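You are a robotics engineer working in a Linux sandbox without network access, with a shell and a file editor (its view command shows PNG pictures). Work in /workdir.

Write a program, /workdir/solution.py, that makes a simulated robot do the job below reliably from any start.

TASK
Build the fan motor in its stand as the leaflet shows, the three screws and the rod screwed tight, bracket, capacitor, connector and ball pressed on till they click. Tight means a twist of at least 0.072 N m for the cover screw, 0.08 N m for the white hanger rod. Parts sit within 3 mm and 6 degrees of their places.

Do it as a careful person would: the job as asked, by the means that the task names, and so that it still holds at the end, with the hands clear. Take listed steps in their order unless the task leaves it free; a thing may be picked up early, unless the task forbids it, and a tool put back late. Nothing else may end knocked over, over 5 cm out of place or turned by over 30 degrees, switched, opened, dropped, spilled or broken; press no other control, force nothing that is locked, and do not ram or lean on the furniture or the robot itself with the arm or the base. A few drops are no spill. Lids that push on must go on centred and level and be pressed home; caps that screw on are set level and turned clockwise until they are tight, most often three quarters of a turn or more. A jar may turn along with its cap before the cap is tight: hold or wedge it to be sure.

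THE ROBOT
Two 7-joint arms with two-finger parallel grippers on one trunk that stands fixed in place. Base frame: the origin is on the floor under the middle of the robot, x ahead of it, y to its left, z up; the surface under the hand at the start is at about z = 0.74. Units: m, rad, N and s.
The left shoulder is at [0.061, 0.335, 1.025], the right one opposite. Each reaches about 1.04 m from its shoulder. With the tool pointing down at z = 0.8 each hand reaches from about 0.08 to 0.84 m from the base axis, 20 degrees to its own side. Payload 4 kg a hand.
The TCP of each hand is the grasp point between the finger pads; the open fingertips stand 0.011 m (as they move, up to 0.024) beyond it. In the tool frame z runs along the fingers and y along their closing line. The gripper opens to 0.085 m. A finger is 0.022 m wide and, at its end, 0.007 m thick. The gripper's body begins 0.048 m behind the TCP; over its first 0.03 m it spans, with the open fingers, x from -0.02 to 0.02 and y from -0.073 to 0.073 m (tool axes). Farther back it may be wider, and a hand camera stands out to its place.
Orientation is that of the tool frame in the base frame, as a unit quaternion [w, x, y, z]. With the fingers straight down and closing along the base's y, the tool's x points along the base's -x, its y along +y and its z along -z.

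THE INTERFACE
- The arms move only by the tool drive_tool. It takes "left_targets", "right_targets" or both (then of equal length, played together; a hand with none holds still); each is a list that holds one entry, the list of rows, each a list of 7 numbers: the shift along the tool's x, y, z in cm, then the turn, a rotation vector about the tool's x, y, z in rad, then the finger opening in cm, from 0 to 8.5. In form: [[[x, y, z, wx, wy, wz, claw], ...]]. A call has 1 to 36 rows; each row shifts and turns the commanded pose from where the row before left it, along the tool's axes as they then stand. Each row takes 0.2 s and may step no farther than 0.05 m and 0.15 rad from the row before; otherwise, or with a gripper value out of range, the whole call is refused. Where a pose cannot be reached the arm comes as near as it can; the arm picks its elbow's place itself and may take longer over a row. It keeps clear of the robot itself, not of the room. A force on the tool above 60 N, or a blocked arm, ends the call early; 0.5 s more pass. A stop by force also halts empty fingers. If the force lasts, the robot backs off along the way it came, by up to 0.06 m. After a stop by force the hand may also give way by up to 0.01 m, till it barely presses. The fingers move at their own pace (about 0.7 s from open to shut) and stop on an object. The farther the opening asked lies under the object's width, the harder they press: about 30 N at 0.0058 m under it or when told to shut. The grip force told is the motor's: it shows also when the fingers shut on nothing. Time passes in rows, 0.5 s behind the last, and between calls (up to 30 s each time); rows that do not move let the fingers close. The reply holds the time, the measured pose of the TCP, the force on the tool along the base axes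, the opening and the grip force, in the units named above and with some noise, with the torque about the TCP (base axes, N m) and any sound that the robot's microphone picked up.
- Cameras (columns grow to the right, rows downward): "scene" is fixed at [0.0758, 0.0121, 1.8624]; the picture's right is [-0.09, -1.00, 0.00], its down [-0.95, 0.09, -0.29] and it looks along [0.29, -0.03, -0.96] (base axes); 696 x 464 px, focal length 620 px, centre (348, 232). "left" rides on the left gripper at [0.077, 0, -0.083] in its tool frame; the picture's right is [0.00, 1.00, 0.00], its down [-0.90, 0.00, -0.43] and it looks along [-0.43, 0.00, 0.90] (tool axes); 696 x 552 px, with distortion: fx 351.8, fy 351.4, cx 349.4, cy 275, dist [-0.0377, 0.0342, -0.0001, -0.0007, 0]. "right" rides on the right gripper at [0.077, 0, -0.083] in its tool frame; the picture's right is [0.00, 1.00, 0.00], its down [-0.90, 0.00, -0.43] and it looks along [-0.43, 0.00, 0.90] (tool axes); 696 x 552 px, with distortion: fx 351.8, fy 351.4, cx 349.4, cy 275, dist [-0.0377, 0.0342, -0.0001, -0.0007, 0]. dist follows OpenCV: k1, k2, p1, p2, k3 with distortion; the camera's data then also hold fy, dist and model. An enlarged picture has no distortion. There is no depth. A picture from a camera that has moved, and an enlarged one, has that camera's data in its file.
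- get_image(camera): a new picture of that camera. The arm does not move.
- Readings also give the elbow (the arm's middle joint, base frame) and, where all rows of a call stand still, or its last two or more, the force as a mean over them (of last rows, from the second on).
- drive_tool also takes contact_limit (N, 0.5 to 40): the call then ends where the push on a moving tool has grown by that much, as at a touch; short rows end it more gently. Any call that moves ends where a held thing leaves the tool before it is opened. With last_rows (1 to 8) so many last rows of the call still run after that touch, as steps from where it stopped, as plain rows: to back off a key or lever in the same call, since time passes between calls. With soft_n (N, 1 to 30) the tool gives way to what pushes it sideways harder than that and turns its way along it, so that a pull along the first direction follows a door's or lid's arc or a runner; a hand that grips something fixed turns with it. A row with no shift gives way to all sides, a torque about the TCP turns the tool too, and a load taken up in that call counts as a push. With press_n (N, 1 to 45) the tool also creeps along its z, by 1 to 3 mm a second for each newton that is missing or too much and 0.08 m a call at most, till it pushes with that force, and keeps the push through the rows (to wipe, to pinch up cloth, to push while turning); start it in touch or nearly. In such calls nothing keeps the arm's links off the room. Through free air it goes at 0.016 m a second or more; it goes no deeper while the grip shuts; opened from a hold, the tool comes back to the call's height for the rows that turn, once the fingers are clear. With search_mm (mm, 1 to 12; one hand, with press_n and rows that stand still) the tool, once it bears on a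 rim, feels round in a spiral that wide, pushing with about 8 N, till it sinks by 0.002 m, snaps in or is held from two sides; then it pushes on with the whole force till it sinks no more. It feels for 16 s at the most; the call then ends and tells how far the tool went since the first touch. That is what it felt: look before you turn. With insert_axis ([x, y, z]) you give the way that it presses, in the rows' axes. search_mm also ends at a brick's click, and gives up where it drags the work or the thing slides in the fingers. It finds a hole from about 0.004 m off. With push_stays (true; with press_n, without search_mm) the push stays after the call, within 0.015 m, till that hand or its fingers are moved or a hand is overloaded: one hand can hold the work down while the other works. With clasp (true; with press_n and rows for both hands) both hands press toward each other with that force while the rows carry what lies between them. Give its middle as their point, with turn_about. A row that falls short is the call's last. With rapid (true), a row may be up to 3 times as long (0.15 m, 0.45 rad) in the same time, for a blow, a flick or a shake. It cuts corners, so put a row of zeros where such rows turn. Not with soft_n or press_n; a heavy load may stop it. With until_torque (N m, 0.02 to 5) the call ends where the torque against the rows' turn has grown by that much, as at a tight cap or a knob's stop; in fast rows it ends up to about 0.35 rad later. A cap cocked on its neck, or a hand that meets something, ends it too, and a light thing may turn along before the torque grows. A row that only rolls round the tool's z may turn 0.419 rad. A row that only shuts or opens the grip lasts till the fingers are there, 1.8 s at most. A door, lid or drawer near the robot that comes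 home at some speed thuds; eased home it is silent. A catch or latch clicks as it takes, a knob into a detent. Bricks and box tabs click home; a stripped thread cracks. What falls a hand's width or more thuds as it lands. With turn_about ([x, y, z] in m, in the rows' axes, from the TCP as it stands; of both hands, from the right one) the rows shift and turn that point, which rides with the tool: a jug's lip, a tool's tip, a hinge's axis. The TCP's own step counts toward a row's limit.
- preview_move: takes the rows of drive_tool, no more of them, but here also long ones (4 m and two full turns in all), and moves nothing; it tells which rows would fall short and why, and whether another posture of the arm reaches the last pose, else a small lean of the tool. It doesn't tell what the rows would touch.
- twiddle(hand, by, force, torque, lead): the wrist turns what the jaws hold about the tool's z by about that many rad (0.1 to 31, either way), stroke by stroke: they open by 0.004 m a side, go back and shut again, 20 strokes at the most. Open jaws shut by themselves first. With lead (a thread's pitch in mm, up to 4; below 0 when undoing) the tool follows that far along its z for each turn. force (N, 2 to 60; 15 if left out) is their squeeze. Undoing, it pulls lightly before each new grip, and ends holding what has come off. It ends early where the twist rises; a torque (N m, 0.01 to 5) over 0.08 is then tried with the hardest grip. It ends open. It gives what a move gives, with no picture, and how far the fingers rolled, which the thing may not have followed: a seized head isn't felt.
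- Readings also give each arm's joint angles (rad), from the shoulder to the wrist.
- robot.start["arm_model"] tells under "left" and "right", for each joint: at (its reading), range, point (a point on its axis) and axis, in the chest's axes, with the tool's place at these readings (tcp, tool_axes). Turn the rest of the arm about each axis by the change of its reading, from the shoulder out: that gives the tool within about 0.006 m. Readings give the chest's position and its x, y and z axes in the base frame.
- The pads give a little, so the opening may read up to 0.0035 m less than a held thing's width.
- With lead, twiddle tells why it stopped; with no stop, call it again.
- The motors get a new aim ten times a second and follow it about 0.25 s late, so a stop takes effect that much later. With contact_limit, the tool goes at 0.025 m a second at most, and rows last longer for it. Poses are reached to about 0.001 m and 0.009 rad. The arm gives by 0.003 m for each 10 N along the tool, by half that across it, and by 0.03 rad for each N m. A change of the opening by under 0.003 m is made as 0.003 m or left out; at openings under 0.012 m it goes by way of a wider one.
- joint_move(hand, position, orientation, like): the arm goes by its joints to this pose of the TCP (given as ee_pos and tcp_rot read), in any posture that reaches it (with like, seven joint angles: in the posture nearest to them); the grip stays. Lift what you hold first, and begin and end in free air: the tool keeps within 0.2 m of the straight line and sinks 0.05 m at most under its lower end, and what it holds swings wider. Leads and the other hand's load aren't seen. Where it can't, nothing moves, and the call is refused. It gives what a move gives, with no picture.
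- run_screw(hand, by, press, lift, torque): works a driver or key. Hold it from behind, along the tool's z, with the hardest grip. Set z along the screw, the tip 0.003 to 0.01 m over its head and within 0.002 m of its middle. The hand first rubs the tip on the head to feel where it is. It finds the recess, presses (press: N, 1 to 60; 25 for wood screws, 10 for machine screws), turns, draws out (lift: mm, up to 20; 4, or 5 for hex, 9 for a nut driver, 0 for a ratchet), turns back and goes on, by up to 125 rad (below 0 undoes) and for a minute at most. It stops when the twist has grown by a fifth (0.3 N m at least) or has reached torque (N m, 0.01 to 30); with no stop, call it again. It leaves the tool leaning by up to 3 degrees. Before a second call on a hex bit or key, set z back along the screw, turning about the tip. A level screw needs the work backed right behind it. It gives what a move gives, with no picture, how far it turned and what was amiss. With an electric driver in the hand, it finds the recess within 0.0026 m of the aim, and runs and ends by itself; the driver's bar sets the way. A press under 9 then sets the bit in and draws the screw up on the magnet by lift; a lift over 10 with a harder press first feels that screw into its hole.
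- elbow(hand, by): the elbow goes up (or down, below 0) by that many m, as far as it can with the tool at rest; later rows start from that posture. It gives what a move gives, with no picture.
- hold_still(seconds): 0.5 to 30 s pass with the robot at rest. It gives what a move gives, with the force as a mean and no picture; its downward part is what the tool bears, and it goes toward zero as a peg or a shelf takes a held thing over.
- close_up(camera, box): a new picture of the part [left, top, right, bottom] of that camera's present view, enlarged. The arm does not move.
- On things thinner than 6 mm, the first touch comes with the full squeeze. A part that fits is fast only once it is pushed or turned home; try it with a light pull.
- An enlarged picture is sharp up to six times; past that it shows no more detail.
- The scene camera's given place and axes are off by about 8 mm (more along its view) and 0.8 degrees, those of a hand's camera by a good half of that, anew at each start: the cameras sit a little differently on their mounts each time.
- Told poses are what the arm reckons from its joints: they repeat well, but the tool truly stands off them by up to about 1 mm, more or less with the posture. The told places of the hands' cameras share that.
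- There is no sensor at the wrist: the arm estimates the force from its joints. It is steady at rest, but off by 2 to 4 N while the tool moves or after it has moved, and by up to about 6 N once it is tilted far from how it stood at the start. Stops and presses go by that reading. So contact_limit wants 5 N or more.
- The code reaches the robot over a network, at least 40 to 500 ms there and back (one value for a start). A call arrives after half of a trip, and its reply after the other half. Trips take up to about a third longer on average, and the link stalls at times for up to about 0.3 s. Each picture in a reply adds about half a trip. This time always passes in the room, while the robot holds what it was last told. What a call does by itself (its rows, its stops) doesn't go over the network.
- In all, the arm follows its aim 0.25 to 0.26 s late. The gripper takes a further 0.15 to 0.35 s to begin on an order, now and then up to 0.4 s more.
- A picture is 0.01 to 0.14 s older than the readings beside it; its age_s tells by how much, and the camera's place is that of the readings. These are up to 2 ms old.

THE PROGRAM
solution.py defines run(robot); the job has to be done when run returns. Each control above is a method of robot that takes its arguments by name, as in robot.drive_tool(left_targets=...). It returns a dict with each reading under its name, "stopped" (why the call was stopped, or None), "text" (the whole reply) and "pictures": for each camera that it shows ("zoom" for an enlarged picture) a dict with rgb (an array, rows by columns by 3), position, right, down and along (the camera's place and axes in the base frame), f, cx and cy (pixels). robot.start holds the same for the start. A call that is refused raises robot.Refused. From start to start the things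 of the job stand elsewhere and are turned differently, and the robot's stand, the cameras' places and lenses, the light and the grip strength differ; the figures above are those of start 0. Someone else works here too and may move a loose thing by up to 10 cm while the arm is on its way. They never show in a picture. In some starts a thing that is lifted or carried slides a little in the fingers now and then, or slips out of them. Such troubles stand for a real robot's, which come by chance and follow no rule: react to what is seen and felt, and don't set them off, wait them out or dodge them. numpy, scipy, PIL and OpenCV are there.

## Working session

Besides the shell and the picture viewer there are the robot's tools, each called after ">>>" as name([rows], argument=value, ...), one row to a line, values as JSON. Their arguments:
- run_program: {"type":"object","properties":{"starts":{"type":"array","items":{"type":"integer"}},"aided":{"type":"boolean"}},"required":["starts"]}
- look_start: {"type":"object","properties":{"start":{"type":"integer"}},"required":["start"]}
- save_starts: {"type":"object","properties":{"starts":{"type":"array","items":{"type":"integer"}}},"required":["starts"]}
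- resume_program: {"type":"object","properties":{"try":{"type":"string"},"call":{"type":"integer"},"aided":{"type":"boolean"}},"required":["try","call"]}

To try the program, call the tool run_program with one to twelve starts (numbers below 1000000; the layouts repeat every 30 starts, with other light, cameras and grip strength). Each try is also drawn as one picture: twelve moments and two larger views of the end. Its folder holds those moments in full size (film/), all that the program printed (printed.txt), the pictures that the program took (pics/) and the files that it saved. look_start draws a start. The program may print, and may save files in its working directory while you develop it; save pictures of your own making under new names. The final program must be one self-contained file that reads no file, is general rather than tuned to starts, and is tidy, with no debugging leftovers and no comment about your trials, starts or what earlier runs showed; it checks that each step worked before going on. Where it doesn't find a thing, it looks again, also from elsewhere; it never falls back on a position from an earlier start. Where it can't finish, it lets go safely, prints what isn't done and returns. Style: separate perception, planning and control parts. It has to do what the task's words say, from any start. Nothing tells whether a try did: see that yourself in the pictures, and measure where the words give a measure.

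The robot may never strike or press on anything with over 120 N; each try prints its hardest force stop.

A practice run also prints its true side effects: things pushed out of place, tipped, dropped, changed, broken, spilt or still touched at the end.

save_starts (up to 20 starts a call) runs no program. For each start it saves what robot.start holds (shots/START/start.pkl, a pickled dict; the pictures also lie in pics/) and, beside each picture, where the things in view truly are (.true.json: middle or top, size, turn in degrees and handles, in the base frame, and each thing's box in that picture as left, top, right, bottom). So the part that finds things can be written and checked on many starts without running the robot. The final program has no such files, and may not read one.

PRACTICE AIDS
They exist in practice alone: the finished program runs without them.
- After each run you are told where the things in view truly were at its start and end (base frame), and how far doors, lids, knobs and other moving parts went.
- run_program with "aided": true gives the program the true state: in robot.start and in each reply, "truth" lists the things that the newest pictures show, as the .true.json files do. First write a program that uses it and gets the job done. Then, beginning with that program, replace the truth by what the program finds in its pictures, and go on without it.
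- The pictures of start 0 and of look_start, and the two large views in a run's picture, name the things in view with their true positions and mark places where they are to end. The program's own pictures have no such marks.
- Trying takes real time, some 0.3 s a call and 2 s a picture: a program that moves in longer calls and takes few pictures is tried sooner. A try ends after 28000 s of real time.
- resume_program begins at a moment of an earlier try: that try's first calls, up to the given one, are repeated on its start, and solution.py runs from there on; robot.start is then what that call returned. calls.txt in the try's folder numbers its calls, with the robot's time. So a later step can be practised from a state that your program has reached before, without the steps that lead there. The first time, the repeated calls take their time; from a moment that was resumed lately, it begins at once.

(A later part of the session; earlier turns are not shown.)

```bash
cd /workdir; cat src/f_control.py; sed -n 1,260p src/g_job.py
```

```text
# ======================================================================================
# Control: the arms
# ======================================================================================

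ARM_GIVE = 0.5 * MM     # for each newton of a steady push

# A held part: its pose in the tool frame, the width between the pads, and how it can be put down again.
Load = namedtuple('Load', 'shape pose width resting')


class Link:
    """Passes calls on to the robot and keeps its latest readings."""

    def __init__(self, robot):
        self.robot, self.readings, self.snapped = robot, robot.start, False

    def act(self, control, **arguments):
        try:
            self.readings = getattr(self.robot, control)(**arguments)
        except self.robot.Refused as refusal:
            raise Failure(f'{control} was refused: {refusal}')
        self.snapped |= any('heard' in line and ('snap' in line or 'click' in line)
                            for line in self.readings['text'].splitlines())
        return self.readings


class Hand:
    """One arm with its gripper and camera."""

    def __init__(self, link, name):
        self.link, self.name = link, name
        self.side = 1 if name == 'left' else -1
        start = link.robot.start
        chest = Pose(start['chest position'], orthonormal(np.array(start['chest axes']).T))
        self.arm = Linkage(start['arm_model'][name], chest, self.side)
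        self.home = None            # where it waits
        self.bias = np.zeros(3)     # added to told places, so that both hands agree on the motor
        self.camera_error, self.white = Pose(), np.ones(3)
        self.aim, self.claw, self.load = self.pose, self.opening, None

    def reading(self, what):
        return np.array(self.link.readings[f'{self.name}_{what}'])

    @property
    def pose(self):
        return Pose(self.reading('ee_pos') + self.bias, Rotation.from_quat(np.roll(self.reading('tcp_rot'), -1)).as_matrix())

    @property
    def opening(self):
        return float(self.reading('opening'))

    @property
    def body(self):
        return gripper(self.pose, self.opening)

    @property
    def forearm(self):
        _, elbow, wrist = self.arm.forward(self.reading('joint angles'))[1][1::2]
        return Thing(FOREARM, Pose(elbow, swing(Z, unit(wrist - elbow))))

    @property
    def twisted(self):
        """Whether the shoulder or the wrist has turned over on passing its straight position. The arm then
        has little room to move."""
        joints = self.reading('joint angles')
        return abs(joints[2]) > np.pi / 2 or (joints[5] < 0 and abs(joints[4]) > np.pi / 2)

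    @property
    def carried(self):
        return Thing(self.load.shape, self.pose @ self.load.pose)

    @property
    def outline(self):
        """Points on the gripper and on what it holds, in the tool frame."""
        points = gripper(Pose(), max(self.opening, self.claw)).skin[::2]
        return np.vstack([points, self.load.pose @ self.load.shape.skin[::3]]) if self.load else points

    def holds(self, width):
        return -4 * MM < self.opening - width < 2.5 * MM

    def oversees(self, point):
        return self.side * point[1] > 0 or length((point - self.arm.shoulder)[:2]) < 0.68

    def reluctance(self, point):
        """The cost of sending this hand to a point: it keeps to its own side."""
        return 4 * max(0, -self.side * point[1])

    def play(self, poses, rest=0, **options):
        """Runs through poses and openings row by row. Tells whether the robot ended that early."""
        rows, start = [], self.aim
        for goal in [*poses, *[None] * rest]:
            step = Pose()
            if isinstance(goal, Pose):
                step, self.aim = self.aim.inv() @ goal, goal
            elif goal is not None:
                self.claw = goal
            rows.append([*(step.p * 100).tolist(), *turn_vector(step.R).tolist(), min(float(self.claw), FULL_OPENING) * 100])
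        for first in range(0, len(rows), 36):
            stop = self.link.act('drive_tool', **{f'{self.name}_targets': [rows[first:first + 36]]}, **options)['stopped']
            if stop:
                course = unit(self.aim.p - start.p)
                on_line = self.aim.shifted(course * ((self.pose.p - self.aim.p) @ course))
                self.aim = on_line if "row's line" in stop else self.pose
                return True
        return False

    def move(self, goal, step=40 * MM, rest=0, tolerance=8 * MM):
        """A straight move through free air. If the hand misses its aim, it takes its bearings and goes on."""
        if self.follow(goal, step, rest, 3 * MM) or self.follow(goal, step, rest, 8 * MM):
            return
        if length(self.pose.p - goal.p) > tolerance or length(turn_vector(self.pose.R @ goal.R.T)) > 12 * tolerance:
            raise Failure(f'the {self.name} hand cannot reach {goal.p.round(3)}')

    def follow(self, goal, step, rest, tolerance):
        """Goes in legs short enough to keep the elbow up. Rows are relative, so each reading serves to correct
        the idea of where they have put the aim. Tells whether the hand kept to that aim."""
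        poses = self.arm.line(self.aim, goal, step)
        long_way = len(poses) > 5
        while poses:
            count = self.arm.leg(self.reading('joint angles'), poses) if long_way else len(poses)
            leg, poses = poses[:count], poses[count:]
            if self.play(leg, 0 if poses else rest):
                raise Failure(f'the {self.name} hand was stopped: {self.link.readings["stopped"]}')
            miss = self.aim.inv() @ self.pose
            if length(miss.p) > tolerance or length(turn_vector(miss.R)) > 0.1:
                self.aim = self.pose
                return False
            self.aim = self.aim @ Pose(0.4 * miss.p, turn(0.2 * turn_vector(miss.R)))
            if long_way:
                self.raise_elbow()
        return True

    def back_off(self, way):
        self.move(self.aim @ Pose(-Z * way))

    def raise_elbow(self):
        if self.arm.elbow_astray(self.reading('joint angles')):
            self.link.act('elbow', hand=self.name, by=0.3)

    def swing_to(self, goal, like=None):
        """A move by the joints, high above the bench; into the posture with the elbow up, if no other is given."""
        self.link.act('joint_move', hand=self.name, position=(goal.p - self.bias).tolist(),
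                      orientation=np.roll(Rotation.from_matrix(goal.R).as_quat(), 1).tolist(),
                      like=(self.arm.posture(goal) if like is None else like).tolist())
        self.aim = goal if length(self.pose.p - goal.p) < 3 * MM else self.pose

    def untwist(self, place):
        """Goes to a place with room all round, and there into the usual posture. A wrist that has turned over
        first straightens, turns back, and bends again."""
        self.swing_to(place, self.reading('joint angles'))
        if self.reading('joint angles')[5] < 0:
            for joints, bend in (self.reading('joint angles'), -0.15), (self.arm.posture(place), 0.15):
                joints[5] = bend
                self.swing_to(self.arm.forward(joints)[0], joints)
        self.swing_to(place)

    def feel(self, goal, limit=7):
        """Goes towards the goal until the tool touches something. Tells whether it did."""
        return self.play(self.arm.line(self.aim, goal, 4 * MM), contact_limit=limit)

    def push(self, force, offsets=()):
        """Presses straight down with that force for a while, and eases off. Meanwhile the tool may go through
        some offsets from where it stands."""
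        way = [self.aim.shifted(offset) for offset in offsets]
        if not self.play(way, 3 if way else 8, press_n=force, insert_axis=(-Z @ self.aim.R).tolist()):
            pressed = self.pose
            self.aim = pressed.shifted(-Z * force * ARM_GIVE)
            self.play([pressed], rest=1)
        self.aim = self.pose

    def twiddle(self, angle, torque, lead=0.0):
        """Turns what is between the fingers clockwise. Tells whether the twist rose to that torque."""
        reply = self.link.act('twiddle', hand=self.name, by=angle, force=30, torque=torque, lead=lead / MM)
        self.aim, self.claw = self.pose, self.opening
        return 'torque asked' in (reply['stopped'] or '')

    def set_claw(self, opening):
        self.play([opening], rest=1)

    def spread(self):
        """Takes the fingers out of the camera's sight with the next move."""
        self.claw = max(self.claw, 0.06)

    def picture(self, point, radius, others=()):
        """An enlarged picture of what lies within the radius round the point."""
        seen = (self.pose @ CAMERA_ON_TOOL @ self.camera_error).inv() @ point
        lens = self.link.robot.start['pictures'][self.name]
        size = np.array(lens['rgb'].shape[1::-1])
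        ray = seen[:2] / seen[2]
        middle = np.array([lens['cx'], lens['cy']]) + lens['f'] * ray * (1 + lens['dist'][0] * ray @ ray)
        half = size * np.clip(radius * lens['f'] * length(seen) / seen[2] ** 2 / size[1], 1 / 12, 1 / 2)
        middle = np.clip(middle, half, size - half)
        reply = self.link.robot.close_up(camera=self.name, box=np.r_[middle - half, middle + half].tolist())
        picture = dict(reply['pictures']['zoom'])
        picture['position'] = picture['position'] + self.bias
        return View(picture, self.camera_error, self.white, [self.body, *others])


# ======================================================================================
# Control: the job
# ======================================================================================

OVERTRAVEL = 8 * MM     # the arm gives, so it has to aim this far past a thing to feel it
MISSING = -3 * MM       # fingertips that get this far below a seated part's top have found no part
CALIBRATION_VIEWS = ((0, 0.28, 10), (0, 0.23, 32), (-1.2, 0.2, 12), (1.2, 0.2, 12),     # roll, distance, slant
                     (-0.7, 0.23, 26), (0.7, 0.23, 26), (0, 0.19, 14))
SEARCH = [0, 0] + [0.6 * MM * heading(k * np.pi / 2) for k in (0, 2, 1, 3)] + [1.3 * MM * heading(k + 0.5) for k in range(6)]


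class Job:
    """Builds the motor."""

    def __init__(self, robot):
        self.link, self.scene = Link(robot), Scene()
        self.hands = Hand(self.link, 'left'), Hand(self.link, 'right')
        self.post_hands(0.0, 0.36)
        self.steps, self.done = leaflet_steps(), []
        self.lost, self.mistaken = [], []       # parts that have gone astray; sightings that were not borne out
        self.setbacks = 0

    def whim(self, hand, tool):
        """A cost by chance for each way to hold a hand. It changes and grows with the setbacks in a step."""
        leanings = np.random.default_rng([self.setbacks, hand.side + 1]).uniform(-1, 1, (3, 3))
        return 0.25 * self.setbacks * (1 + np.sin(2 * np.sum(leanings * tool.R) + 3 * leanings[0, 0]))

    # ---- Getting about ----

    def other(self, hand):
        return self.hands[hand is self.hands[0]]

    def post_hands(self, middle, aside):
        """Gives the hands their places to wait, that far to both sides of a y."""
        for hand in self.hands:
            place = np.array([0.33, middle + aside * hand.side, WAITING_HEIGHT])
            hand.home = pointing_down(place, hand.arm.azimuth(place))
            self.other(hand).arm.neighbour = hand.arm.bones(hand.arm.posture(hand.home))

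    def by_nearness(self):
        return sorted(self.hands, key=lambda hand: length(hand.aim.p - self.scene.motor.p))

    def obstacles(self, hand):
        other = self.other(hand)
        return [*self.scene.things, other.body, other.forearm, *([other.carried] if other.load else [])]

    def travel(self, hand, goal, rest=0):
        if hand.twisted:
            place = np.array([0.33, hand.home.p[1] - 0.2 * hand.side, 1.12])
            with contextlib.suppress(Failure):
                self.rise(hand)
                hand.untwist(pointing_down(place, hand.arm.azimuth(place)))
        for pose in route(hand.arm, hand.aim, goal, hand.outline, self.obstacles(hand), self.scene.bench + BOARD_HEIGHT)[:-1]:
            hand.move(pose, tolerance=20 * MM)
        hand.move(goal, rest=rest)

    def rise(self, hand):
        """Takes a hand up far enough for a move by the joints."""
        hand.move(hand.arm.drawn_in(hand.aim.shifted(Z * max(1.12 - hand.aim.p[2], 0))), tolerance=0.1)

    def park(self, hand):
        """Sends a hand to its place; if no straight way leads there, up and then by the joints. An upper arm
        that has turned on the way is turned back."""
        try:
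            if length(hand.aim.p - hand.home.p) > 0.01:
                self.travel(hand, hand.home)
        except Failure:
            self.rise(hand)
            hand.swing_to(hand.home)
        if abs(hand.reading('joint angles')[2]) > 0.8:
            with contextlib.suppress(Failure):
                hand.swing_to(hand.home)

    def look(self, hand, point, radius=0.06, distance=0.19, slant=12, bearing=None):
        self.park(self.other(hand))
        bearing = hand.arm.azimuth(point) if bearing is None else bearing
        self.travel(hand, plan_look(hand.arm, hand.outline, self.obstacles(hand), point, distance, slant * DEG, bearing), 2)
        return hand.picture(point, radius)

    def look_twice(self, hand, thing, bearing=None):
        """Two close views of a thing, at different slants."""
        size = thing.shape.size
        hand.spread()
        views = [self.look(hand, thing.middle, max(0.06, 1.2 * size), 0.17 + 1.3 * size, slant, bearing)
                 for slant in (12, 32)]
        for view in views:
            view.explain(self.scene.near(thing.middle, 0.1, but=thing))
        return views

    # ---- Finding things ----

    def set_up(self):
        for hand in self.hands[::-1]:
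            if self.scene.motor is None:
                hand.swing_to(hand.home)
        self.find_motor(self.hands[0])
        for hand in self.hands:
            self.calibrate(hand)
        self.scene.fixtures = [Thing(LEAFLET, self.scene.motor @ LEAFLET_PLACE)]
        self.note(self.survey([step.shape for step in self.steps] + [STRIP, DRIVER]))

    def find_motor(self, hand):
        for x, y in (0.44, 0.1), (0.36, 0.1), (0.4, -0.1), (0.44, 0.3):
            spot = np.array([x, y, 1.12])
            self.travel(hand, leaning(pointing_down(spot, 0), np.pi, 0.3, spot), 2)
            stand = find_stand(hand.picture(np.array([x + 0.06, y - 0.02, BENCH_TOP]), 0.22), BENCH_TOP)
            if stand:
                return self.note_motor(upright([*stand.p[:2], BENCH_TOP + RIM_HEIGHT], stand.yaw))
        raise Failure('the stand is not to be seen')

    def note_motor(self, pose):
        self.scene.motor, self.scene.built['lower cover'] = pose, Thing(LOWER_COVER, pose)
        for hand in self.hands:
            hand.arm.wall = pose.p[1] - WALL_DISTANCE
        self.post_hands(pose.p[1], 0.51)

    def calibrate(self, hand):
        """Finds how the hand's camera sits, from four views of the stand that agree and a touch on its plate."""
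        motor, sights = self.scene.motor, []
        for roll, distance, slant in CALIBRATION_VIEWS:
            with contextlib.suppress(Failure):
                view = self.look(hand, motor.p, 0.1, distance, slant, hand.arm.azimuth(motor.p) + roll)
                stand = find_stand(view, self.scene.bench, (motor.p, 25 * MM))
                sights += [(view, stand)] if stand else []
            best = min(itertools.combinations(sights, 4), key=lambda some: calibrate(some)[2], default=sights)
            if len(best) == 4 and calibrate(best)[2] < 0.7 * MM:
                break
        if len(best) < 3:
            raise Failure(f'the {hand.name} camera does not make out the stand')
        plate = calibrate(best)[1] @ np.array([-0.09, 0, PLATE_HEIGHT - RIM_HEIGHT])
        hand.camera_error, seen, _ = calibrate(best, self.feel_height(hand, plate) + RIM_HEIGHT - PLATE_HEIGHT)
        hand.white = white_of(best)
        if hand is self.hands[0]:
            self.note_motor(seen)
        else:
            hand.bias, hand.aim = hand.bias + motor.p - seen.p, hand.aim.shifted(motor.p - seen.p)

    def feel_height(self, hand, point):
        hand.set_claw(0)
        over = pointing_down(point + Z * 0.075, hand.arm.azimuth(point))
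        self.travel(hand, over)
        hand.move(over.shifted(-Z * 0.035))
        self.sink(hand, over.shifted(-Z * 0.07))
        height = hand.pose.p[2] - finger_length(0) + 0.3 * MM
        hand.move(over)
        hand.set_claw(0.06)
        return height

    def sink(self, hand, goal):
        """Goes down gently to the goal, or till the tool bears on something. Gives the way that was left."""
        for _ in range(4):
            before = hand.aim.p[2]
            touched = hand.feel(goal)
            self.check_load(hand)
            if not touched or before - hand.aim.p[2] < 1.2 * MM or hand.aim.p[2] - goal.p[2] < MM:
                break
        return hand.pose.p[2] - goal.p[2]

    def overview(self, hand, point, distance=0.345):
        """A view from high up, in a list; or an empty list where the hand cannot get to."""
        hand.spread()
        with contextlib.suppress(Failure):
            return [self.look(hand, np.r_[point[:2], self.scene.bench + BOARD_HEIGHT], 0.39 * distance, distance, 10)]
        return []

    def hand_for(self, point):
        return self.hands[int(point[1] < self.scene.motor.p[1])]

    def survey(self, shapes, xs=(-0.1, 0.11), ys=(0.19, 0.39)):
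        """Looks over the bench on both sides of the stand for things of these shapes."""
        views = [view for hand in self.hands[::-1] for row, y in enumerate(ys) for x in (xs[::-1] if row % 2 else xs)
                 for view in self.overview(hand, self.scene.motor.p + [x, y * hand.side, 0])]
        return self.recognise(views, shapes)

    def known(self, shapes):
        """What is not to be taken for things of these shapes."""
        return self.scene.things + [thing for thing in self.mistaken if thing.shape in shapes]

    def recognise(self, views, shapes):
        return recognise(views, shapes, self.scene.motor, self.known(shapes))

    def note(self, things):
        for thing in things:
            (self.scene.fixtures if thing.shape in (STRIP, DRIVER) else self.scene.loose).append(thing)

    def search(self, shape, point=None):
        """Looks for a thing that is missing: first near the point where it was, then everywhere."""
        def nearby():
            hand = self.hand_for(point)
            return self.recognise(self.overview(hand, point, 0.36) + self.overview(hand, point, 0.23), [shape])

        def on_stand():
            hand, motor = self.by_nearness()[0], self.scene.motor
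            hand.spread()
            views = [self.look(hand, motor.p, 0.11, 0.29, 16, hand.arm.azimuth(motor.p) + roll) for roll in (-1.3, 1.3)]
            return find_on_stand(views, shape, motor, self.known([shape]))

        everywhere = functools.partial(self.survey, [shape])
        closely = functools.partial(self.survey, [shape], (-0.19, 0, 0.18), (0.07, 0.27, 0.47))
        if point is None:
            looks = closely, on_stand, everywhere
        elif self.scene.over_stand(point):
            looks = on_stand, nearby, everywhere, closely
        else:
            looks = nearby, everywhere, on_stand, closely
        for look in looks:
            found = look()
            if found:
                return self.note(found)
        self.mistaken.clear()

    def examine(self, hand, thing):
        """Measures a loose thing from close by. Gives it anew, with the ground that it rests on."""
        shape, bench = thing.shape, self.scene.bench
        wish = hand.arm.azimuth(thing.middle) + (0, 1, -1)[self.setbacks % 3]
        views = self.look_twice(hand, thing, open_side(thing, self.scene.near(thing.middle, 0.05, but=thing), wish))
        self.scene.loose.remove(thing)
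        if self.scene.over_stand(thing.middle):
            seen = perched(shape, thing.pose, views)
            ground = seen.quality > FAIR_QUALITY and Level(bench + PLATE_HEIGHT)
        else:
            seen = measure(thing, views, bench, self.scene.things)
            ground = seen and Ground(views[0], seen.middle, bench)
        if not ground:
            self.search(shape, thing.middle)
            self.mistaken.append(thing)
            raise Failure(f'the {shape.name} was not where it had been seen')
        seen = right_way_up(seen, views[0])
        if shape is UPPER_COVER:
            seen = Thing(shape, first_ear_ahead(seen.pose), seen.quality)
        self.scene.loose.append(seen)
        return seen, ground

    # ---- Taking things ----

    def fetch(self, step):
        """Gets the step's part into a hand that can put it in. Gives that hand."""
        for turn_ in range(5):
            thing = self.choose_part(step.shape)
            hand = self.hand_for(thing.middle)
            thing, ground = self.examine(hand, thing)
            awkward = thing.stance != UPRIGHT and turn_ == 0 and self.setbacks % 3 == 2
            grasp, purpose = self.choose_grasp(self.hands, thing, ground, step, awkward)
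            if grasp and grasp.hand is not hand:
                hand = grasp.hand
                thing, ground = self.examine(hand, thing)
                grasp, purpose = self.choose_grasp([hand], thing, ground, step, awkward)
            if not grasp:
                self.drag(hand, thing, ground)
                continue
            self.pick(grasp, thing)
            if purpose == 'work':
                return hand
            if purpose == 'pass':
                return self.pass_over(hand, step)
            self.lay_down(hand, step, purpose == 'right')
        raise Failure(f'the {step.shape.name} offers no hold')
```

```bash
cd /workdir; sed -n 260,720p src/g_job.py
```

```text
    def choose_part(self, shape):
        """The loose part of that shape that is easiest to take."""
        if not any(thing.shape is shape for thing in self.scene.loose):
            strips = (thing.middle for thing in self.scene.fixtures if thing.shape is STRIP and shape is SCREW)
            self.search(shape, next(strips, None))
        things = [thing for thing in self.scene.loose if thing.shape is shape]
        if not things:
            raise Failure(f'no {shape.name} is to be found')
        things.sort(key=lambda thing: thing.pose.tilt - 20 * room(thing.skin, self.scene.near(thing.middle, 0.05, but=thing)))
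        return things[self.setbacks // 3 % len(things)]

    def useful_grasp(self, hands, thing, ground, step):
        """A grasp with which to put the thing in, to pass it to the other hand or to right it; with that purpose."""
        def working(grasp):
            cost, tool = self.setting(grasp.hand, step, grasp.tool.inv() @ thing.pose, grasp.width, step.entry)
            return cost if tool else None

        def passing(grasp):
            grips = taking_grips(thing.shape, thing.pose.inv() @ grasp.tool, grasp.width)
            return next((cost for cost, _, _ in grips), None)

        if thing.stance == UPRIGHT:
            purpose, sequel = 'work', working
        elif thing.stance == FALLEN and thing.shape is not SCREW:
            purpose, sequel = 'right', functools.partial(cost_of_righting, thing=thing)
        elif thing.shape is SCREW and overhangs(thing, ground):
            return None
        else:
            purpose, sequel = 'pass', passing
            _, grip, width = min(tool_poses(WORKING_HOLDS[thing.shape], Pose()), key=lambda option: option[0])
            hands = [hand for hand in hands if self.setting(self.other(hand), step, grip.inv(), width, step.entry)[1]]
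        holds = USEFUL_HOLDS[thing.stance][thing.shape]
        grasp = plan_grasp(hands, thing, holds, self.scene, ground, sequel, self.whim)
        return grasp and (grasp, purpose)

    def choose_grasp(self, hands, thing, ground, step, awkward):
        """A useful grasp; or, if there is none or the thing has proved to lie awkwardly, one with which to shift it."""
        choice = not awkward and self.useful_grasp(hands, thing, ground, step)
        if choice:
            return choice
        holds = SHIFTING_HOLDS.get((thing.shape, thing.stance), []) + USEFUL_HOLDS[thing.stance][thing.shape]
        sequel = functools.partial(cost_of_shifting, thing=thing)
        return plan_grasp(hands, thing, holds, self.scene, ground, sequel, self.whim), 'shift'

    def drag(self, hand, thing, ground):
        """Draws a thing out from between its neighbours, under the fingertips."""
        tool, way = plan_drag(hand, thing, self.scene, ground, self.whim)
        hand.set_claw(0)
        self.travel(hand, tool.shifted(Z * 0.035))
        self.sink(hand, tool.shifted(-Z * OVERTRAVEL))
        hand.push(5, np.linspace(0 * Z, way, 13))
        hand.move(hand.aim.shifted(Z * 0.035))
        self.scene.loose.remove(thing)
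        self.scene.loose.append(Thing(thing.shape, thing.pose.shifted(way / 2)))

    def pick(self, grasp, thing):
        hand, tool, width, opening = grasp
        over = above(tool, thing)
        hand.set_claw(opening)
        self.travel(hand, over, 2)
        view = hand.picture(thing.middle, max(0.05, 1.2 * thing.shape.size))
        view.explain(self.scene.near(thing.middle, 0.1, but=thing))
        seen = fit(thing.shape, thing.pose, [view], 1.5 * MM, LEVEL)
        if view.edge_score(thing.shape, seen)[0] < 0.15 or length(seen.p - thing.pose.p) > 3 * MM:
            raise Failure(f'the {thing.shape.name} has moved')
        to_the_floor = tool.p[2] - finger_length(width) - thing.skin[:, 2].min() < 1.2 * MM
        beyond = 3 * MM * to_the_floor
        if self.sink(hand, tool.shifted(-Z * beyond)) > beyond + 2.5 * MM:
            hand.move(over)
            raise Failure(f'the fingers met something at the {thing.shape.name}')
        hand.set_claw(0)
        if thing.shape is SCREW and thing.stance == FALLEN:     # it swings round between the pads
            width = min(width, max(hand.opening, 4 * MM) + MM)
        if not hand.holds(width):
            hand.set_claw(opening)
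            hand.move(over)
            raise Failure(f'the fingers missed the {thing.shape.name}')
        slip = (hand.pose.inv() @ tool.p) * [1, 0, not to_the_floor]
        hand.load = Load(thing.shape, (tool.inv() @ thing.pose).shifted(slip), width, thing.footing.inv() @ thing.pose)
        self.scene.loose.remove(thing)
        hand.move(over, 15 * MM)
        self.check_load(hand)

    def check_load(self, hand):
        if hand.load and not hand.holds(hand.load.width):
            raise Failure(f'the {hand.load.shape.name} has slipped from the fingers')

    def regard(self, hand):
        """Finds how the held part sits in the fingers, with the other hand's camera looking on from the side.
        Gives the view of the holding hand."""
        part, watcher, views = hand.carried, self.other(hand), []
        radius = max(0.045, 1.15 * part.shape.size)
        watcher.spread()
        with contextlib.suppress(Failure):
            beside = plan_side_look(watcher.arm, watcher.outline, self.obstacles(watcher), part, hand.body, hand.arm)
            self.travel(watcher, beside, 2)
            views.append(watcher.picture(part.middle, radius, [hand.body]))
        self.park(watcher)
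        views.insert(0, hand.picture(part.pose.p, radius))
        self.check_load(hand)
        hand.load = hand.load._replace(pose=hand.pose.inv() @ held_pose(hand.carried, hand.pose, views))
        return views[0]

    def pass_over(self, giver, step):
        """Hands a part that is held by its foot to the other hand, which takes it by its top."""
        taker, shape = self.other(giver), step.shape
        meeting = plan_meeting(giver, taker, self.scene,
                               lambda grip, width: self.setting(taker, step, grip.inv(), width, step.entry)[1], self.whim)
        if not meeting:
            raise Failure(f'the hands cannot meet to pass the {shape.name}')
        showing, grip, width = meeting
        self.travel(giver, showing, 2)
        taker.spread()
        views = []
        for pose in backed_off(giver.carried.pose @ grip):
            (taker.move if views else functools.partial(self.travel, taker))(pose, rest=2)
            views.append(taker.picture(giver.carried.middle, 0.055, [giver.body]))
        seen = spot(shape, giver.carried.pose, views, 4.5 * MM, swings(giver.pose.R[:, 1]))
        self.check_load(giver)
        if seen.quality < LEAST_QUALITY:
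            raise Failure(f'the {taker.name} camera does not make out the {shape.name}')
        taking = seen.pose @ grip
        taker.set_claw(width + 9 * MM)
        taker.move(taking @ Pose(-Z * 0.015))
        taker.feel(taking)
        slip = (taker.pose.inv() @ taking.p) * [1, 0, 1]
        taker.set_claw(0)
        if not taker.holds(width) or slip[2] > 2.5 * MM:
            taker.set_claw(width + 9 * MM)
            taker.back_off(0.05)
            raise Failure(f'the {taker.name} hand missed the {shape.name}')
        giver.set_claw(giver.load.width + 8 * MM)
        giver.load, taker.load = None, Load(shape, grip.inv().shifted(slip), width, Pose())
        giver.back_off(0.05)
        self.park(giver)
        return taker

    def lay_down(self, hand, step, righted=False):
        """Puts the held part down, upright or as it lay, where it can be taken up again in a better way."""
        self.park(self.other(hand))
        resting = Pose() if righted else hand.load.resting
        boards = Level(self.scene.bench + BOARD_HEIGHT)
        tool = plan_laying(hand, resting, self.scene, lambda thing: self.useful_grasp(self.hands, thing, boards, step))
        self.travel(hand, tool.shifted(Z * 0.03))
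        self.sink(hand, tool.shifted(-Z * 12 * MM))
        self.scene.loose.append(hand.carried)
        self.let_go(hand)

    def let_go(self, hand):
        thing, width = hand.carried, hand.load.width
        hand.load = None
        hand.set_claw(width + 8 * MM)
        hand.move(above(hand.aim, thing), 15 * MM)

    # ---- Putting things in ----

    def setting(self, hand, step, carried, width, slack, now=None):
        return plan_setting(hand.arm, carried, width + 8 * MM, seat_of(step, self.scene), self.scene.things,
                            rise_of(step), slack * MM, 1 if step.shape is UPPER_COVER else step.shape.turns, now)

    def aligned(self, hand, step, now):
        """The tool pose with the held part on its seat."""
        for slack in step.entry, step.drop:
            tool = self.setting(hand, step, hand.load.pose, hand.load.width, slack, now)[1]
            if tool:
                return tool
        raise Failure(f'the {step.name} cannot be put in as it is held')

    def put_in(self, hand, step):
        """Lowers the held part onto its seat; where it does not enter, looks again and tries beside.
        Gives how far above its seat it has stopped."""
        rise, tool = rise_of(step), None
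        for offset in SEARCH:
            tool = self.aligned(hand, step, tool)
            if length(tool.shifted(Z * rise).p - hand.aim.p) > 2 * MM:
                self.travel(hand, tool.shifted(Z * rise), 2)
            view = self.regard(hand)
            view.hands = [*view.hands, hand.carried]
            self.remeasure(step.mate, [view], np.array([*step.offset[:2], step.mouth]) * MM, 0.6 * step.shape.size + 6 * MM)
            tool = self.aligned(hand, step, tool)
            hand.move(tool.shifted(offset + Z * (depth_of(step) + 8 * MM)))
            height = self.lower(hand, step, tool.shifted(offset - Z * OVERTRAVEL))
            if height < step.drop * MM:
                return height
            hand.move(hand.aim.shifted(Z * (rise - height)), rest=2)
        raise Failure(f'the {step.name} does not go in')

    def lower(self, hand, step, goal):
        """Lowers the held part, and wriggles it where it has entered but sticks. The collar may have to draw
        the shaft to the middle of the upper cover. Gives the height above the seat."""
        self.sink(hand, goal)
        for stir in 1.5 * MM, 2.5 * MM:
            height = self.height_over_seat(hand, step)
            if step.entry * MM < height < depth_of(step) - 3 * MM:
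                centre = self.scene.built['upper cover'] if step.shape is COLLAR and height < 6 * MM else hand.carried
                hand.push(8, stirring(stir, (centre.pose.p - hand.carried.pose.p) * [1, 1, 0]))
                self.check_load(hand)
        return self.height_over_seat(hand, step)

    def height_over_seat(self, hand, step):
        return hand.carried.pose.p[2] - seat_of(step, self.scene).p[2]

    def remeasure(self, name, views, mouth=None, radius=0.0, sweep=6 * DEG):
        """Fits a part of the motor anew, and last by its edges round the mouth that another part is to enter."""
        thing = self.scene.built[name]
        for view in views:
            view.explain(self.scene.near(thing.middle, 0.1, but=thing))
        if thing.shape in (UPPER_COVER, BRACKET):
            pose = fit(thing.shape, turned_round(thing, views, sweep), views, MM, BUILT_IN)
        else:
            pose = fit(thing.shape, thing.pose, views, 1.5 * MM, BUILT_IN)
        if radius:
            pose = fit(thing.shape.detail(mouth, radius), pose, views, 0.8 * MM, (0.3 * MM, 0.3 * MM) + BUILT_IN[2:5] + (1e-4,))
        self.scene.built[name] = Thing(thing.shape, pose)

    def press(self, hand, forces):
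        """Pushes down, harder and harder, till something snaps or slides."""
        start = hand.pose.p[2]
        for force in forces:
            if not self.link.snapped and start - hand.pose.p[2] < 5 * MM:
                hand.push(force)

    def gauge(self, step, then=None, within=np.inf):
        """Feels with the fingertips how far a part stands above its seat; if asked, after doing something to it,
        provided it is there and within that height."""
        hand, tool, opening, rise = plan_push(self.by_nearness(), step, self.scene)
        self.park(self.other(hand))
        hand.set_claw(opening)
        self.travel(hand, tool.shifted(Z * rise))
        height = self.sink(hand, tool.shifted(-Z * OVERTRAVEL)) - OVERTRAVEL
        if then and MISSING < height < within:
            then(hand)
            hand.move(hand.aim.shifted(Z * 3 * MM))
            height = self.sink(hand, tool.shifted(-Z * OVERTRAVEL)) - OVERTRAVEL
        hand.move(tool.shifted(Z * rise))
        return height

    def inspect(self, step):
        """Makes sure that a part is on its seat: by sight, and by touch where a doubt remains."""
        sure = self.scene.built[step.name].quality > 0
        views = self.look_twice(self.by_nearness()[0], self.scene.built[step.name])
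        self.remeasure(step.name, views, sweep=60 * DEG)
        seated = looks_seated(self.scene.built[step.name], views)
        if step.shape in PUSHES and not (sure and seated):
            height = self.gauge(step, lambda hand: hand.push(10, stirring(MM)))
            if abs(height) > 2.2 * MM:
                self.unbuild(step, height)
        elif not seated:
            self.unbuild(step, 0.0)

    def square_cover(self, step):
        """Where the upper cover sits turned, pinches one of its ears together with the ear beneath it."""
        for allowed in 0.4 * DEG, DEG, 1.3 * DEG:
            self.inspect(step)
            twist = abs(wrap(self.scene.built[step.name].pose.yaw - self.scene.built[step.mate].pose.yaw, EAR_ANGLES[1]))
            if twist < allowed:
                return
            if twist > 14 * DEG:
                break
            hand, tool = plan_squaring(self.by_nearness(), self.scene.built[step.mate].pose)
            self.park(self.other(hand))
            opening = EAR_WIDTH + 2 * twist * EAR_RADIUS + 14 * MM
            hand.set_claw(opening)
            self.travel(hand, tool.shifted(Z * 0.035))
            if self.sink(hand, tool) < 1.5 * MM:
                hand.set_claw(0)
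                hand.set_claw(opening)
            hand.move(tool.shifted(Z * 0.035))
        self.unbuild(step, 0.0)

    def unbuild(self, step, height):
        """Takes note that a part is not on its seat after all, but at that height or missing."""
        thing = Thing(step.shape, self.scene.built.pop(step.name).pose.shifted(Z * height))
        (self.scene.loose if height > MISSING else self.lost).append(thing)
        raise Failure(f'the {step.name} is not on its seat')

    def snap_home(self, step):
        if not self.link.snapped:
            height = self.gauge(step, lambda hand: self.press(hand, (22, 32, 42)), step.entry * MM)
            if not (self.link.snapped or MISSING < height < MM):
                self.unbuild(step, height)

    # ---- Screwing ----

    def tighten_screw(self, step):
        """Turns a screw till the pads slip round its head, which takes more twist than is asked for."""
        screw, height = self.scene.built[step.name].pose, self.gauge(step)
        if not MISSING < height < step.entry * MM:
            self.unbuild(step, height)
        hand, offset, first, middle, last = plan_screw_strokes(self.by_nearness(), screw, self.scene.motor)
        self.park(self.other(hand))
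        hand.set_claw(16 * MM)
        look = functools.partial(self.look, hand, screw.p + Z * 0.02, 0.03, 0.16, 8, middle)
        for turns in [max(height + MM, 0) / SCREW_PITCH + 0.2] + [0.9] * 5:
            self.wind_screw(hand, functools.partial(screw_tool, screw, offset), first, last, turns)
            before = look()
            before.explain([self.scene.built[step.mate]])
            screw = screw_head(screw, before)
            held = self.nip_screw(hand, functools.partial(screw_tool, screw, 0.6 * offset), middle)
            if held and likeness(screw, before, look()) > 0.9 and self.gauge(step) < 1.2 * MM:
                return
            hand.set_claw(16 * MM)
        height = self.gauge(step)
        if not MISSING < height < 3 * MM:
            self.unbuild(step, height)
        raise Failure(f'the {step.name} does not come tight')

    def wind_screw(self, hand, tool_at, first, last, turns):
        """Runs a screw down in long strokes, till the turns are made or the head slips from the pads."""
        forth = [tool_at(bearing, 0.3 * MM) for bearing in np.linspace(first, last, 11)]
        back = [tool_at(bearing, 3 * MM) for bearing in np.linspace(last, first, 9)]
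        self.travel(hand, tool_at(first, 0.02))
        self.sink(hand, back[-1])
        for stroke in range(int(turns * 2 * np.pi / (first - last)) + 1):
            if hand.play([*back[:9 * (stroke > 0)], forth[0], 0.0, *forth[1:], 16 * MM], rapid=True):
                hand.set_claw(16 * MM)
                break
            hand.raise_elbow()
        hand.move(hand.aim.shifted(Z * 0.015))

    def nip_screw(self, hand, tool_at, middle):
        """An eighth of a turn with a deep grip. Tells whether the pads kept hold of the head."""
        stroke = [tool_at(middle + angle, -0.5 * MM) for angle in np.linspace(0.4, -0.4, 9)]
        self.travel(hand, stroke[0].shifted(Z * 0.015))
        self.sink(hand, stroke[0])
        hand.play([0.0, *stroke[1:]])
        held = hand.opening > 7.8 * MM
        hand.set_claw(16 * MM)
        hand.move(hand.aim.shifted(Z * 0.015))
        return held

    def tighten_rod(self, step):
        rod, bracket = (self.scene.built[name].pose for name in (step.name, 'bracket'))
        tight = False
        for _ in range(4):
            height = self.gauge(step)
            if not MISSING < height < step.entry * MM:
                self.unbuild(step, height)
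            if tight and height < 1.5 * MM:
                return
            turner, turning, holder, holding = plan_rod_turning(self.hands, rod, upright(bracket.p, self.scene.motor.yaw),
                                                                self.scene.things)
            self.park(turner)
            holder.set_claw(56 * MM)
            self.travel(holder, holding @ Pose(-Z * 0.05))
            holder.feel(holding, 10)
            holder.set_claw(0)
            tight = self.turn_rod(turner, turning, height)
            self.park(turner)
            holder.set_claw(56 * MM)
            holder.move(holding @ Pose(-Z * 0.05))
        raise Failure('the rod does not come tight')

    def turn_rod(self, hand, turning, height):
        """Runs the rod nearly down in long strokes, and then turns it till the twist rises. Tells whether it did."""
        rolls = [turning @ upright((0, 0, 0), roll) for roll in np.linspace(-2.5, 2.5, 13)]
        advance = ROD_PITCH * 5 / (2 * np.pi)
        hand.set_claw(32 * MM)
        self.travel(hand, rolls[0].shifted(Z * 0.05))
        self.sink(hand, rolls[0])
        strokes = int((height - 0.6 * MM) / advance)
        for stroke in range(strokes):
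            forth = [pose.shifted(-Z * advance * (stroke + k / 12)) for k, pose in enumerate(rolls)]
            back = [pose.shifted(-Z * advance * (stroke + 1)) for pose in rolls[::-1]]
            if hand.play([0.0, *forth[1:], 32 * MM, *back[1:7 if stroke == strokes - 1 else 13]], rapid=True):
                break
        tight = any(hand.twiddle(6.0, 0.15, ROD_PITCH) for _ in range(3))
        hand.set_claw(32 * MM)
        hand.move(hand.aim.shifted(Z * 0.06))
        return tight

    # ---- The steps ----

    def place(self, step):
        hand = self.fetch(step)
        self.link.snapped = False
        height = self.put_in(hand, step)
        if step.finish == 'snap':
            self.press(hand, (20, 30))
        self.scene.built[step.name] = Thing(step.shape, seat_of(step, self.scene), float(height < step.entry * MM))
        self.let_go(hand)

    def recover(self, step):
        """Gets both hands free after something has failed, and finds what has been lost. A part that has
        slipped right over its seat may have fallen into place."""
        if any(hand.load for hand in self.hands):
            self.link.act('hold_still', seconds=1.5)
        for hand in self.hands:
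            dropped = hand.load and not hand.holds(hand.load.width) and hand.carried
            if dropped:
                hand.load, seat = None, seat_of(step, self.scene)
                if length((dropped.pose.p - seat.p)[:2]) < 5 * MM:
                    self.scene.built[step.name] = Thing(step.shape, seat, 0)
                else:
                    self.lost.append(dropped)
            if not hand.load and hand.opening > hand.claw + 2 * MM:
                hand.set_claw(hand.opening + 8 * MM)
            if dropped:
                hand.back_off(0.04)
        for hand in self.hands:
            if hand.load:
                self.lay_down(hand, step)
        while self.lost:
            thing = self.lost.pop()
            self.search(thing.shape, thing.middle)

    def work(self, step):
        finish = {'snap': self.snap_home, 'square': self.square_cover,
                  'tighten screw': self.tighten_screw, 'tighten rod': self.tighten_rod}
        self.recover(step)
        if step.name == 'screw 1' and self.setbacks % 3 == 2:
            self.square_cover(self.done[-1])
        if step.name not in self.scene.built:
            self.place(step)
        if step.finish:
            finish[step.finish](step)
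        if step.shape not in (SCREW, UPPER_COVER):
            self.inspect(step)

    def persist(self, name, action, most):
        """Tries an action till it works out."""
        for setbacks in range(most):
            self.setbacks = setbacks
            try:
                return action()
            except (Failure, ValueError, IndexError, cv2.error) as failure:
                print(f'{name}: {failure}')
        raise Failure(f'giving up at the {name}')

    def build(self):
        self.persist('first look', self.set_up, 3)
        for step in self.steps:
            self.link.snapped = False
            self.persist(step.name, functools.partial(self.work, step), 16)
            self.done.append(step)

    def withdraw(self):
        """Sets down what is still held, and takes both hands clear."""
        for hand in self.hands:
            with contextlib.suppress(Failure):
                if hand.load:
                    self.sink(hand, hand.aim.shifted(Z * (self.scene.bench - hand.carried.skin[:, 2].min())))
                    self.let_go(hand)
            with contextlib.suppress(Failure):
                self.park(hand)


def run(robot):
    job = Job(robot)
    try:
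        job.build()
    except Failure as failure:
        print(f'{failure}; not done: {", ".join(step.name for step in job.steps if step not in job.done)}')
    job.withdraw()
```

```bash
cd /workdir; cat /tmp/wr.py; ls runs | tail -40 | tr '\n' ' '; cat dev/dry.py
```

```text
exec(open('/workdir/dev/off.py').read())
rows=[]
for run in sorted(glob.glob('/workdir/runs/03[267]_*')):
    run=run.split('/')[-1]; job=job_at(run,0); L=[l.split(None,2) for l in open(f'runs/{run}/log.txt') if l[:4].strip().isdigit() and ('=====' in l or ' grasp ' in l)]
    for h in job.hands:
        ep=None
        for c,n,k,r in _J(run)+[(0,0,0,None)]:
            if r is not None and not (h.name+'_targets' in k or k.get('hand')==h.name): continue
            q=np.array(r[h.name+'_joint angles']) if r else np.array([0,0,0,0,0,1.,0]); m=q[5]*np.cos(q[4])
            if m<0.3 and c>10:
                if ep is None or m<ep[0]: ep=(m,c,q,r)
            elif ep:
                m,c,q,r=ep; ep=None
                pose=Pose(r[h.name+'_ee_pos'],Rotation.from_quat(np.roll(r[h.name+'_tcp_rot'],-1)).as_matrix()); h.arm.neighbour=np.zeros((0,3)); p=h.arm.posture(pose)
                what=[l[2].strip()[:22] for l in L if int(l[0])<=c][-1:] 
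                rows.append((m,run[4:],h.name[0],c,q[4:].round(1),'plan',p is not None and p[4:].round(1),'tilt',round(angle_between(pose.axis,-Z)/DEG),what))
for r in sorted(rows,key=lambda r:r[0]): print('%.2f'%r[0],*r[1:])
print(len(rows))
031_start4 031_start7 031_start8 032_start33 032_start34 032_start36 032_start37 032_start39 032_start40 032_start44 032_start47 032_start49 032_start52 033_start36 034_start36 035_start40 036_start35 036_start41 036_start42 036_start43 036_start45 036_start46 036_start48 036_start50 036_start51 036_start53 036_start54 036_start55 037_start56 037_start57 037_start58 037_start59 037_start60 037_start61 037_start62 037_start65 037_start66 037_start68 037_start71 037_start84 # dry run with mock perception: python3 dev/dry.py part nparts [names]
exec(open('/workdir/dev/off.py').read())
import os,traceback
src=open('/workdir/dev/ev.py').read().split("if __name__")[0].split('\n',2)[2]; exec(src)
cv2.setNumThreads(1)
def scenes():
    os.makedirs('/workdir/dev/scenes',exist_ok=True)
    for name,make in cases():
        def get(name=name,make=make):
            f=f'/workdir/dev/scenes/{name}.pkl'
            if not os.path.exists(f):
                V,motor,T=make(); bench=motor.p[2]-RIM_HEIGHT
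                found=recognise(V,[s.shape for s in leaflet_steps()]+[STRIP,DRIVER],motor,[Thing(LOWER_COVER,motor)]); out=[]
                for t in found:
                    v=min(V,key=lambda v:np.abs((v.project(t.middle)-v.size/2)/v.size).max()); v.explain([]); g=Ground(v,t.middle,bench)
                    out.append((t.shape.name,t.pose.p,t.pose.R,t.quality,g.__dict__))
                pickle.dump((motor.p,motor.R,out),open(f,'wb'))
            return pickle.load(open(f,'rb'))
        yield name,get
START=pickle.load(open('/workdir/runs/029_start5/state_0588.pkl','rb'))['start']
class Fake:
    start=START; Refused=KeyError
    def hold_still(s,**k): return dict(START,text='')
    def joint_move(s,**k): say('[SWING]'); return dict(START,text='')
OUT=[]
def say(*a): OUT.append(' '.join(map(str,a)))
Hand.pose=property(lambda h:getattr(h,'aim',Pose())); Hand.opening=property(lambda h:h.load.width if getattr(h,'load',None) else getattr(h,'claw',.06))
def jts(h):
    a=h.arm; q=np.array([-a.side*bearing_of(a.wrist(h.aim)),.5,0,1.6,0,1.1,-a.side*a.roll(h.aim)])
    for _ in range(12): q+=a.towards(h.aim,q,np.arange(7)!=2)[0]
    return q
def play(h,poses,rest=0,**o):
    h.rows=getattr(h,'rows',0)+len(poses)+3
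    for g in poses:
        if isinstance(g,Pose): h.aim=g
        else: h.claw=g
    if isinstance(g:=poses[-1] if len(poses) else None,Pose) and not h.arm.spans(g): say('[beyond %s %s]'%(h.name,(g.p*1e3).round()))
    return False
Hand.twisted=False; Hand.reading=(lambda old:lambda h,w:old(h,w) if w!='joint angles' or not hasattr(h,'aim') else jts(h))(Hand.reading); Hand.swing_to=lambda h,g:(say('[SWING]'),setattr(h,'aim',g)); Hand.play=play; Hand.raise_elbow=lambda h:None; Linkage.leg=lambda a,j,p:len(p); Hand.holds=lambda h,w:True; Hand.push=lambda h,*a:setattr(h.link,'snapped',True); Hand.twiddle=lambda *a:True
class FV:
    hands=[]
    def explain(s,t): pass
    def edge_score(s,*a): return [1]
Hand.picture=lambda *a:FV()
def fit(shape,pose,*a): return pose
def held_pose(thing,tool,views):
    if len(views)<2: say('[ONE VIEW %s %s %s %s]'%(thing.shape.name,(tool.p*1e3).round(),tool.axis.round(1),LASTF))
    return thing.pose
def spot(shape,guess,*a): return Thing(shape,guess)
def looks_seated(*a): return True
def turned_round(t,v,s): return upright(t.pose.p,JOB[0].scene.motor.yaw+0.01)
JOB=[0]
def screw_head(s,v): return s
def likeness(*a): return 1
Job.nip_screw=(lambda old:lambda *a:old(*a) or True)(Job.nip_screw)
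def examine(job,hand,thing):
    job.look_twice(hand,thing,open_side(thing,job.scene.near(thing.middle,0.05,but=thing),hand.arm.azimuth(thing.middle)+int(os.environ.get('WISH',0)))); return thing,getattr(thing,'ground',Level(job.scene.bench+BOARD_HEIGHT))
Job.examine=examine
def sink(job,hand,goal):
    who=sys._getframe(1).f_code.co_name
    left={'lower':8,'gauge':8,'lay_down':12}.get(who,0)*MM
    if who=='pick' and sys._getframe(1).f_locals['beyond']: left=3*MM
    hand.feel(goal.shifted(Z*left)); return left
Job.sink=sink
_cg=Job.choose_grasp
def cg(job,hands,thing,*a):
    g,p=_cg(job,hands,thing,*a)
    if not g: say('NOGRASP'); return g,p
    c=thing.footing.inv()@g.tool; lean=angle_between(c.axis,-Z)/DEG
    if (p!='work' and not (thing.shape is SCREW and p=='pass')) or g.opening-g.width<.013: say('%s:%s %s l%.0f o%.0f;'%(thing.shape.name,p,g.hand.name[0],lean,(g.opening-g.width)*1e3))
    return g,p
Job.choose_grasp=cg
_psl=plan_side_look
def plan_side_look(arm,outline,things,part,holder,ha):
    t=_psl(arm,outline,things,part,holder,ha); eye=t@CAMERA_ON_TOOL.p
    e=part.pose@part.shape.outline(part.pose.inv()@eye)[:,:3]
    SIDE.append((part.shape.name,holder.hides(e,eye).mean(),angle_between(eye-part.middle,holder.pose@CAMERA_ON_TOOL.p-part.middle)/DEG)); return t
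SIDE=[]
_pm=plan_meeting
def plan_meeting(g,t,sc,*a):
    r=_pm(g,t,sc,*a)
    if r and g.load.shape is not SCREW:
        tk=r[0]@g.load.pose@r[1]; say('<%.0f/%.0f z%.0f>'%(angle_between(r[0].axis,-Z)/DEG,angle_between(tk.axis,-Z)/DEG,tk.p[2]*1e3))
    return r
class Failure(Exception):
    def __init__(s,m): LASTF[:]=[m]; super().__init__(m)
LASTF=[]
_p=print
def print(*a): say('!!',*a)
def make_job(get):
    p,R,things=get(); job=Job(Fake()); job.note_motor(Pose(p,R))
    for h in job.hands: h.aim=h.home; h.claw=.06
    job.scene.fixtures=[Thing(LEAFLET,job.scene.motor@Pose([0.195,0.078,-RIM_HEIGHT]))]
    for n,q,R,ql,g in things:
        if n=='screw' and q[2]<p[2]-.035 and abs(q[1]-p[1]+.125)<.02: q=q+[.002,0,.008]
        t=Thing(SHAPES[n],Pose(q,R),ql); t.ground=Ground.__new__(Ground); t.ground.__dict__=g; job.note([t])
    JOB[0]=job
    if os.environ.get('FLIP'):
        rng=np.random.default_rng(int(p[0]*1e4))
        for k,t in enumerate(job.scene.loose):
            if t.shape in OVERTURNED_HOLDS: job.scene.loose[k]=Thing(t.shape,upright([*t.middle[:2],job.scene.bench+BOARD_HEIGHT],rng.uniform(0,7) if t.shape is not BRACKET else t.pose.yaw)@t.shape.lies[-1])
    job.set_up=lambda:None
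    job.search=lambda *a:None
    return job
if __name__=='__main__':
    part,n=int(sys.argv[1]),int(sys.argv[2])
    for k,(name,get) in enumerate(scenes()):
        if k%n!=part or (len(sys.argv)>3 and not any(name.endswith(a) for a in sys.argv[3:])): continue
        job=make_job(get); t0=time.process_time(); OUT.clear(); job.persist=lambda name,a,most:Job.persist(job,name,a,2)
        try: job.build(); job.withdraw()
        except Failure as f: say('FAILED',f)
        except Exception: say(traceback.format_exc()[-200:].replace('\n',' '))
        _p(name,'%.0fs rows %d'%(time.process_time()-t0,sum(h.rows for h in job.hands)),' '.join(OUT),flush=True)
    for s in dict.fromkeys(x[0] for x in SIDE):
        a=np.array([x[1:] for x in SIDE if x[0]==s]); _p(s,'hidden %.2f/%.2f angle %.0f/%.0f'%(np.median(a[:,0]),a[:,0].max(),np.median(a[:,1]),a[:,1].min()),end=' | ')
```

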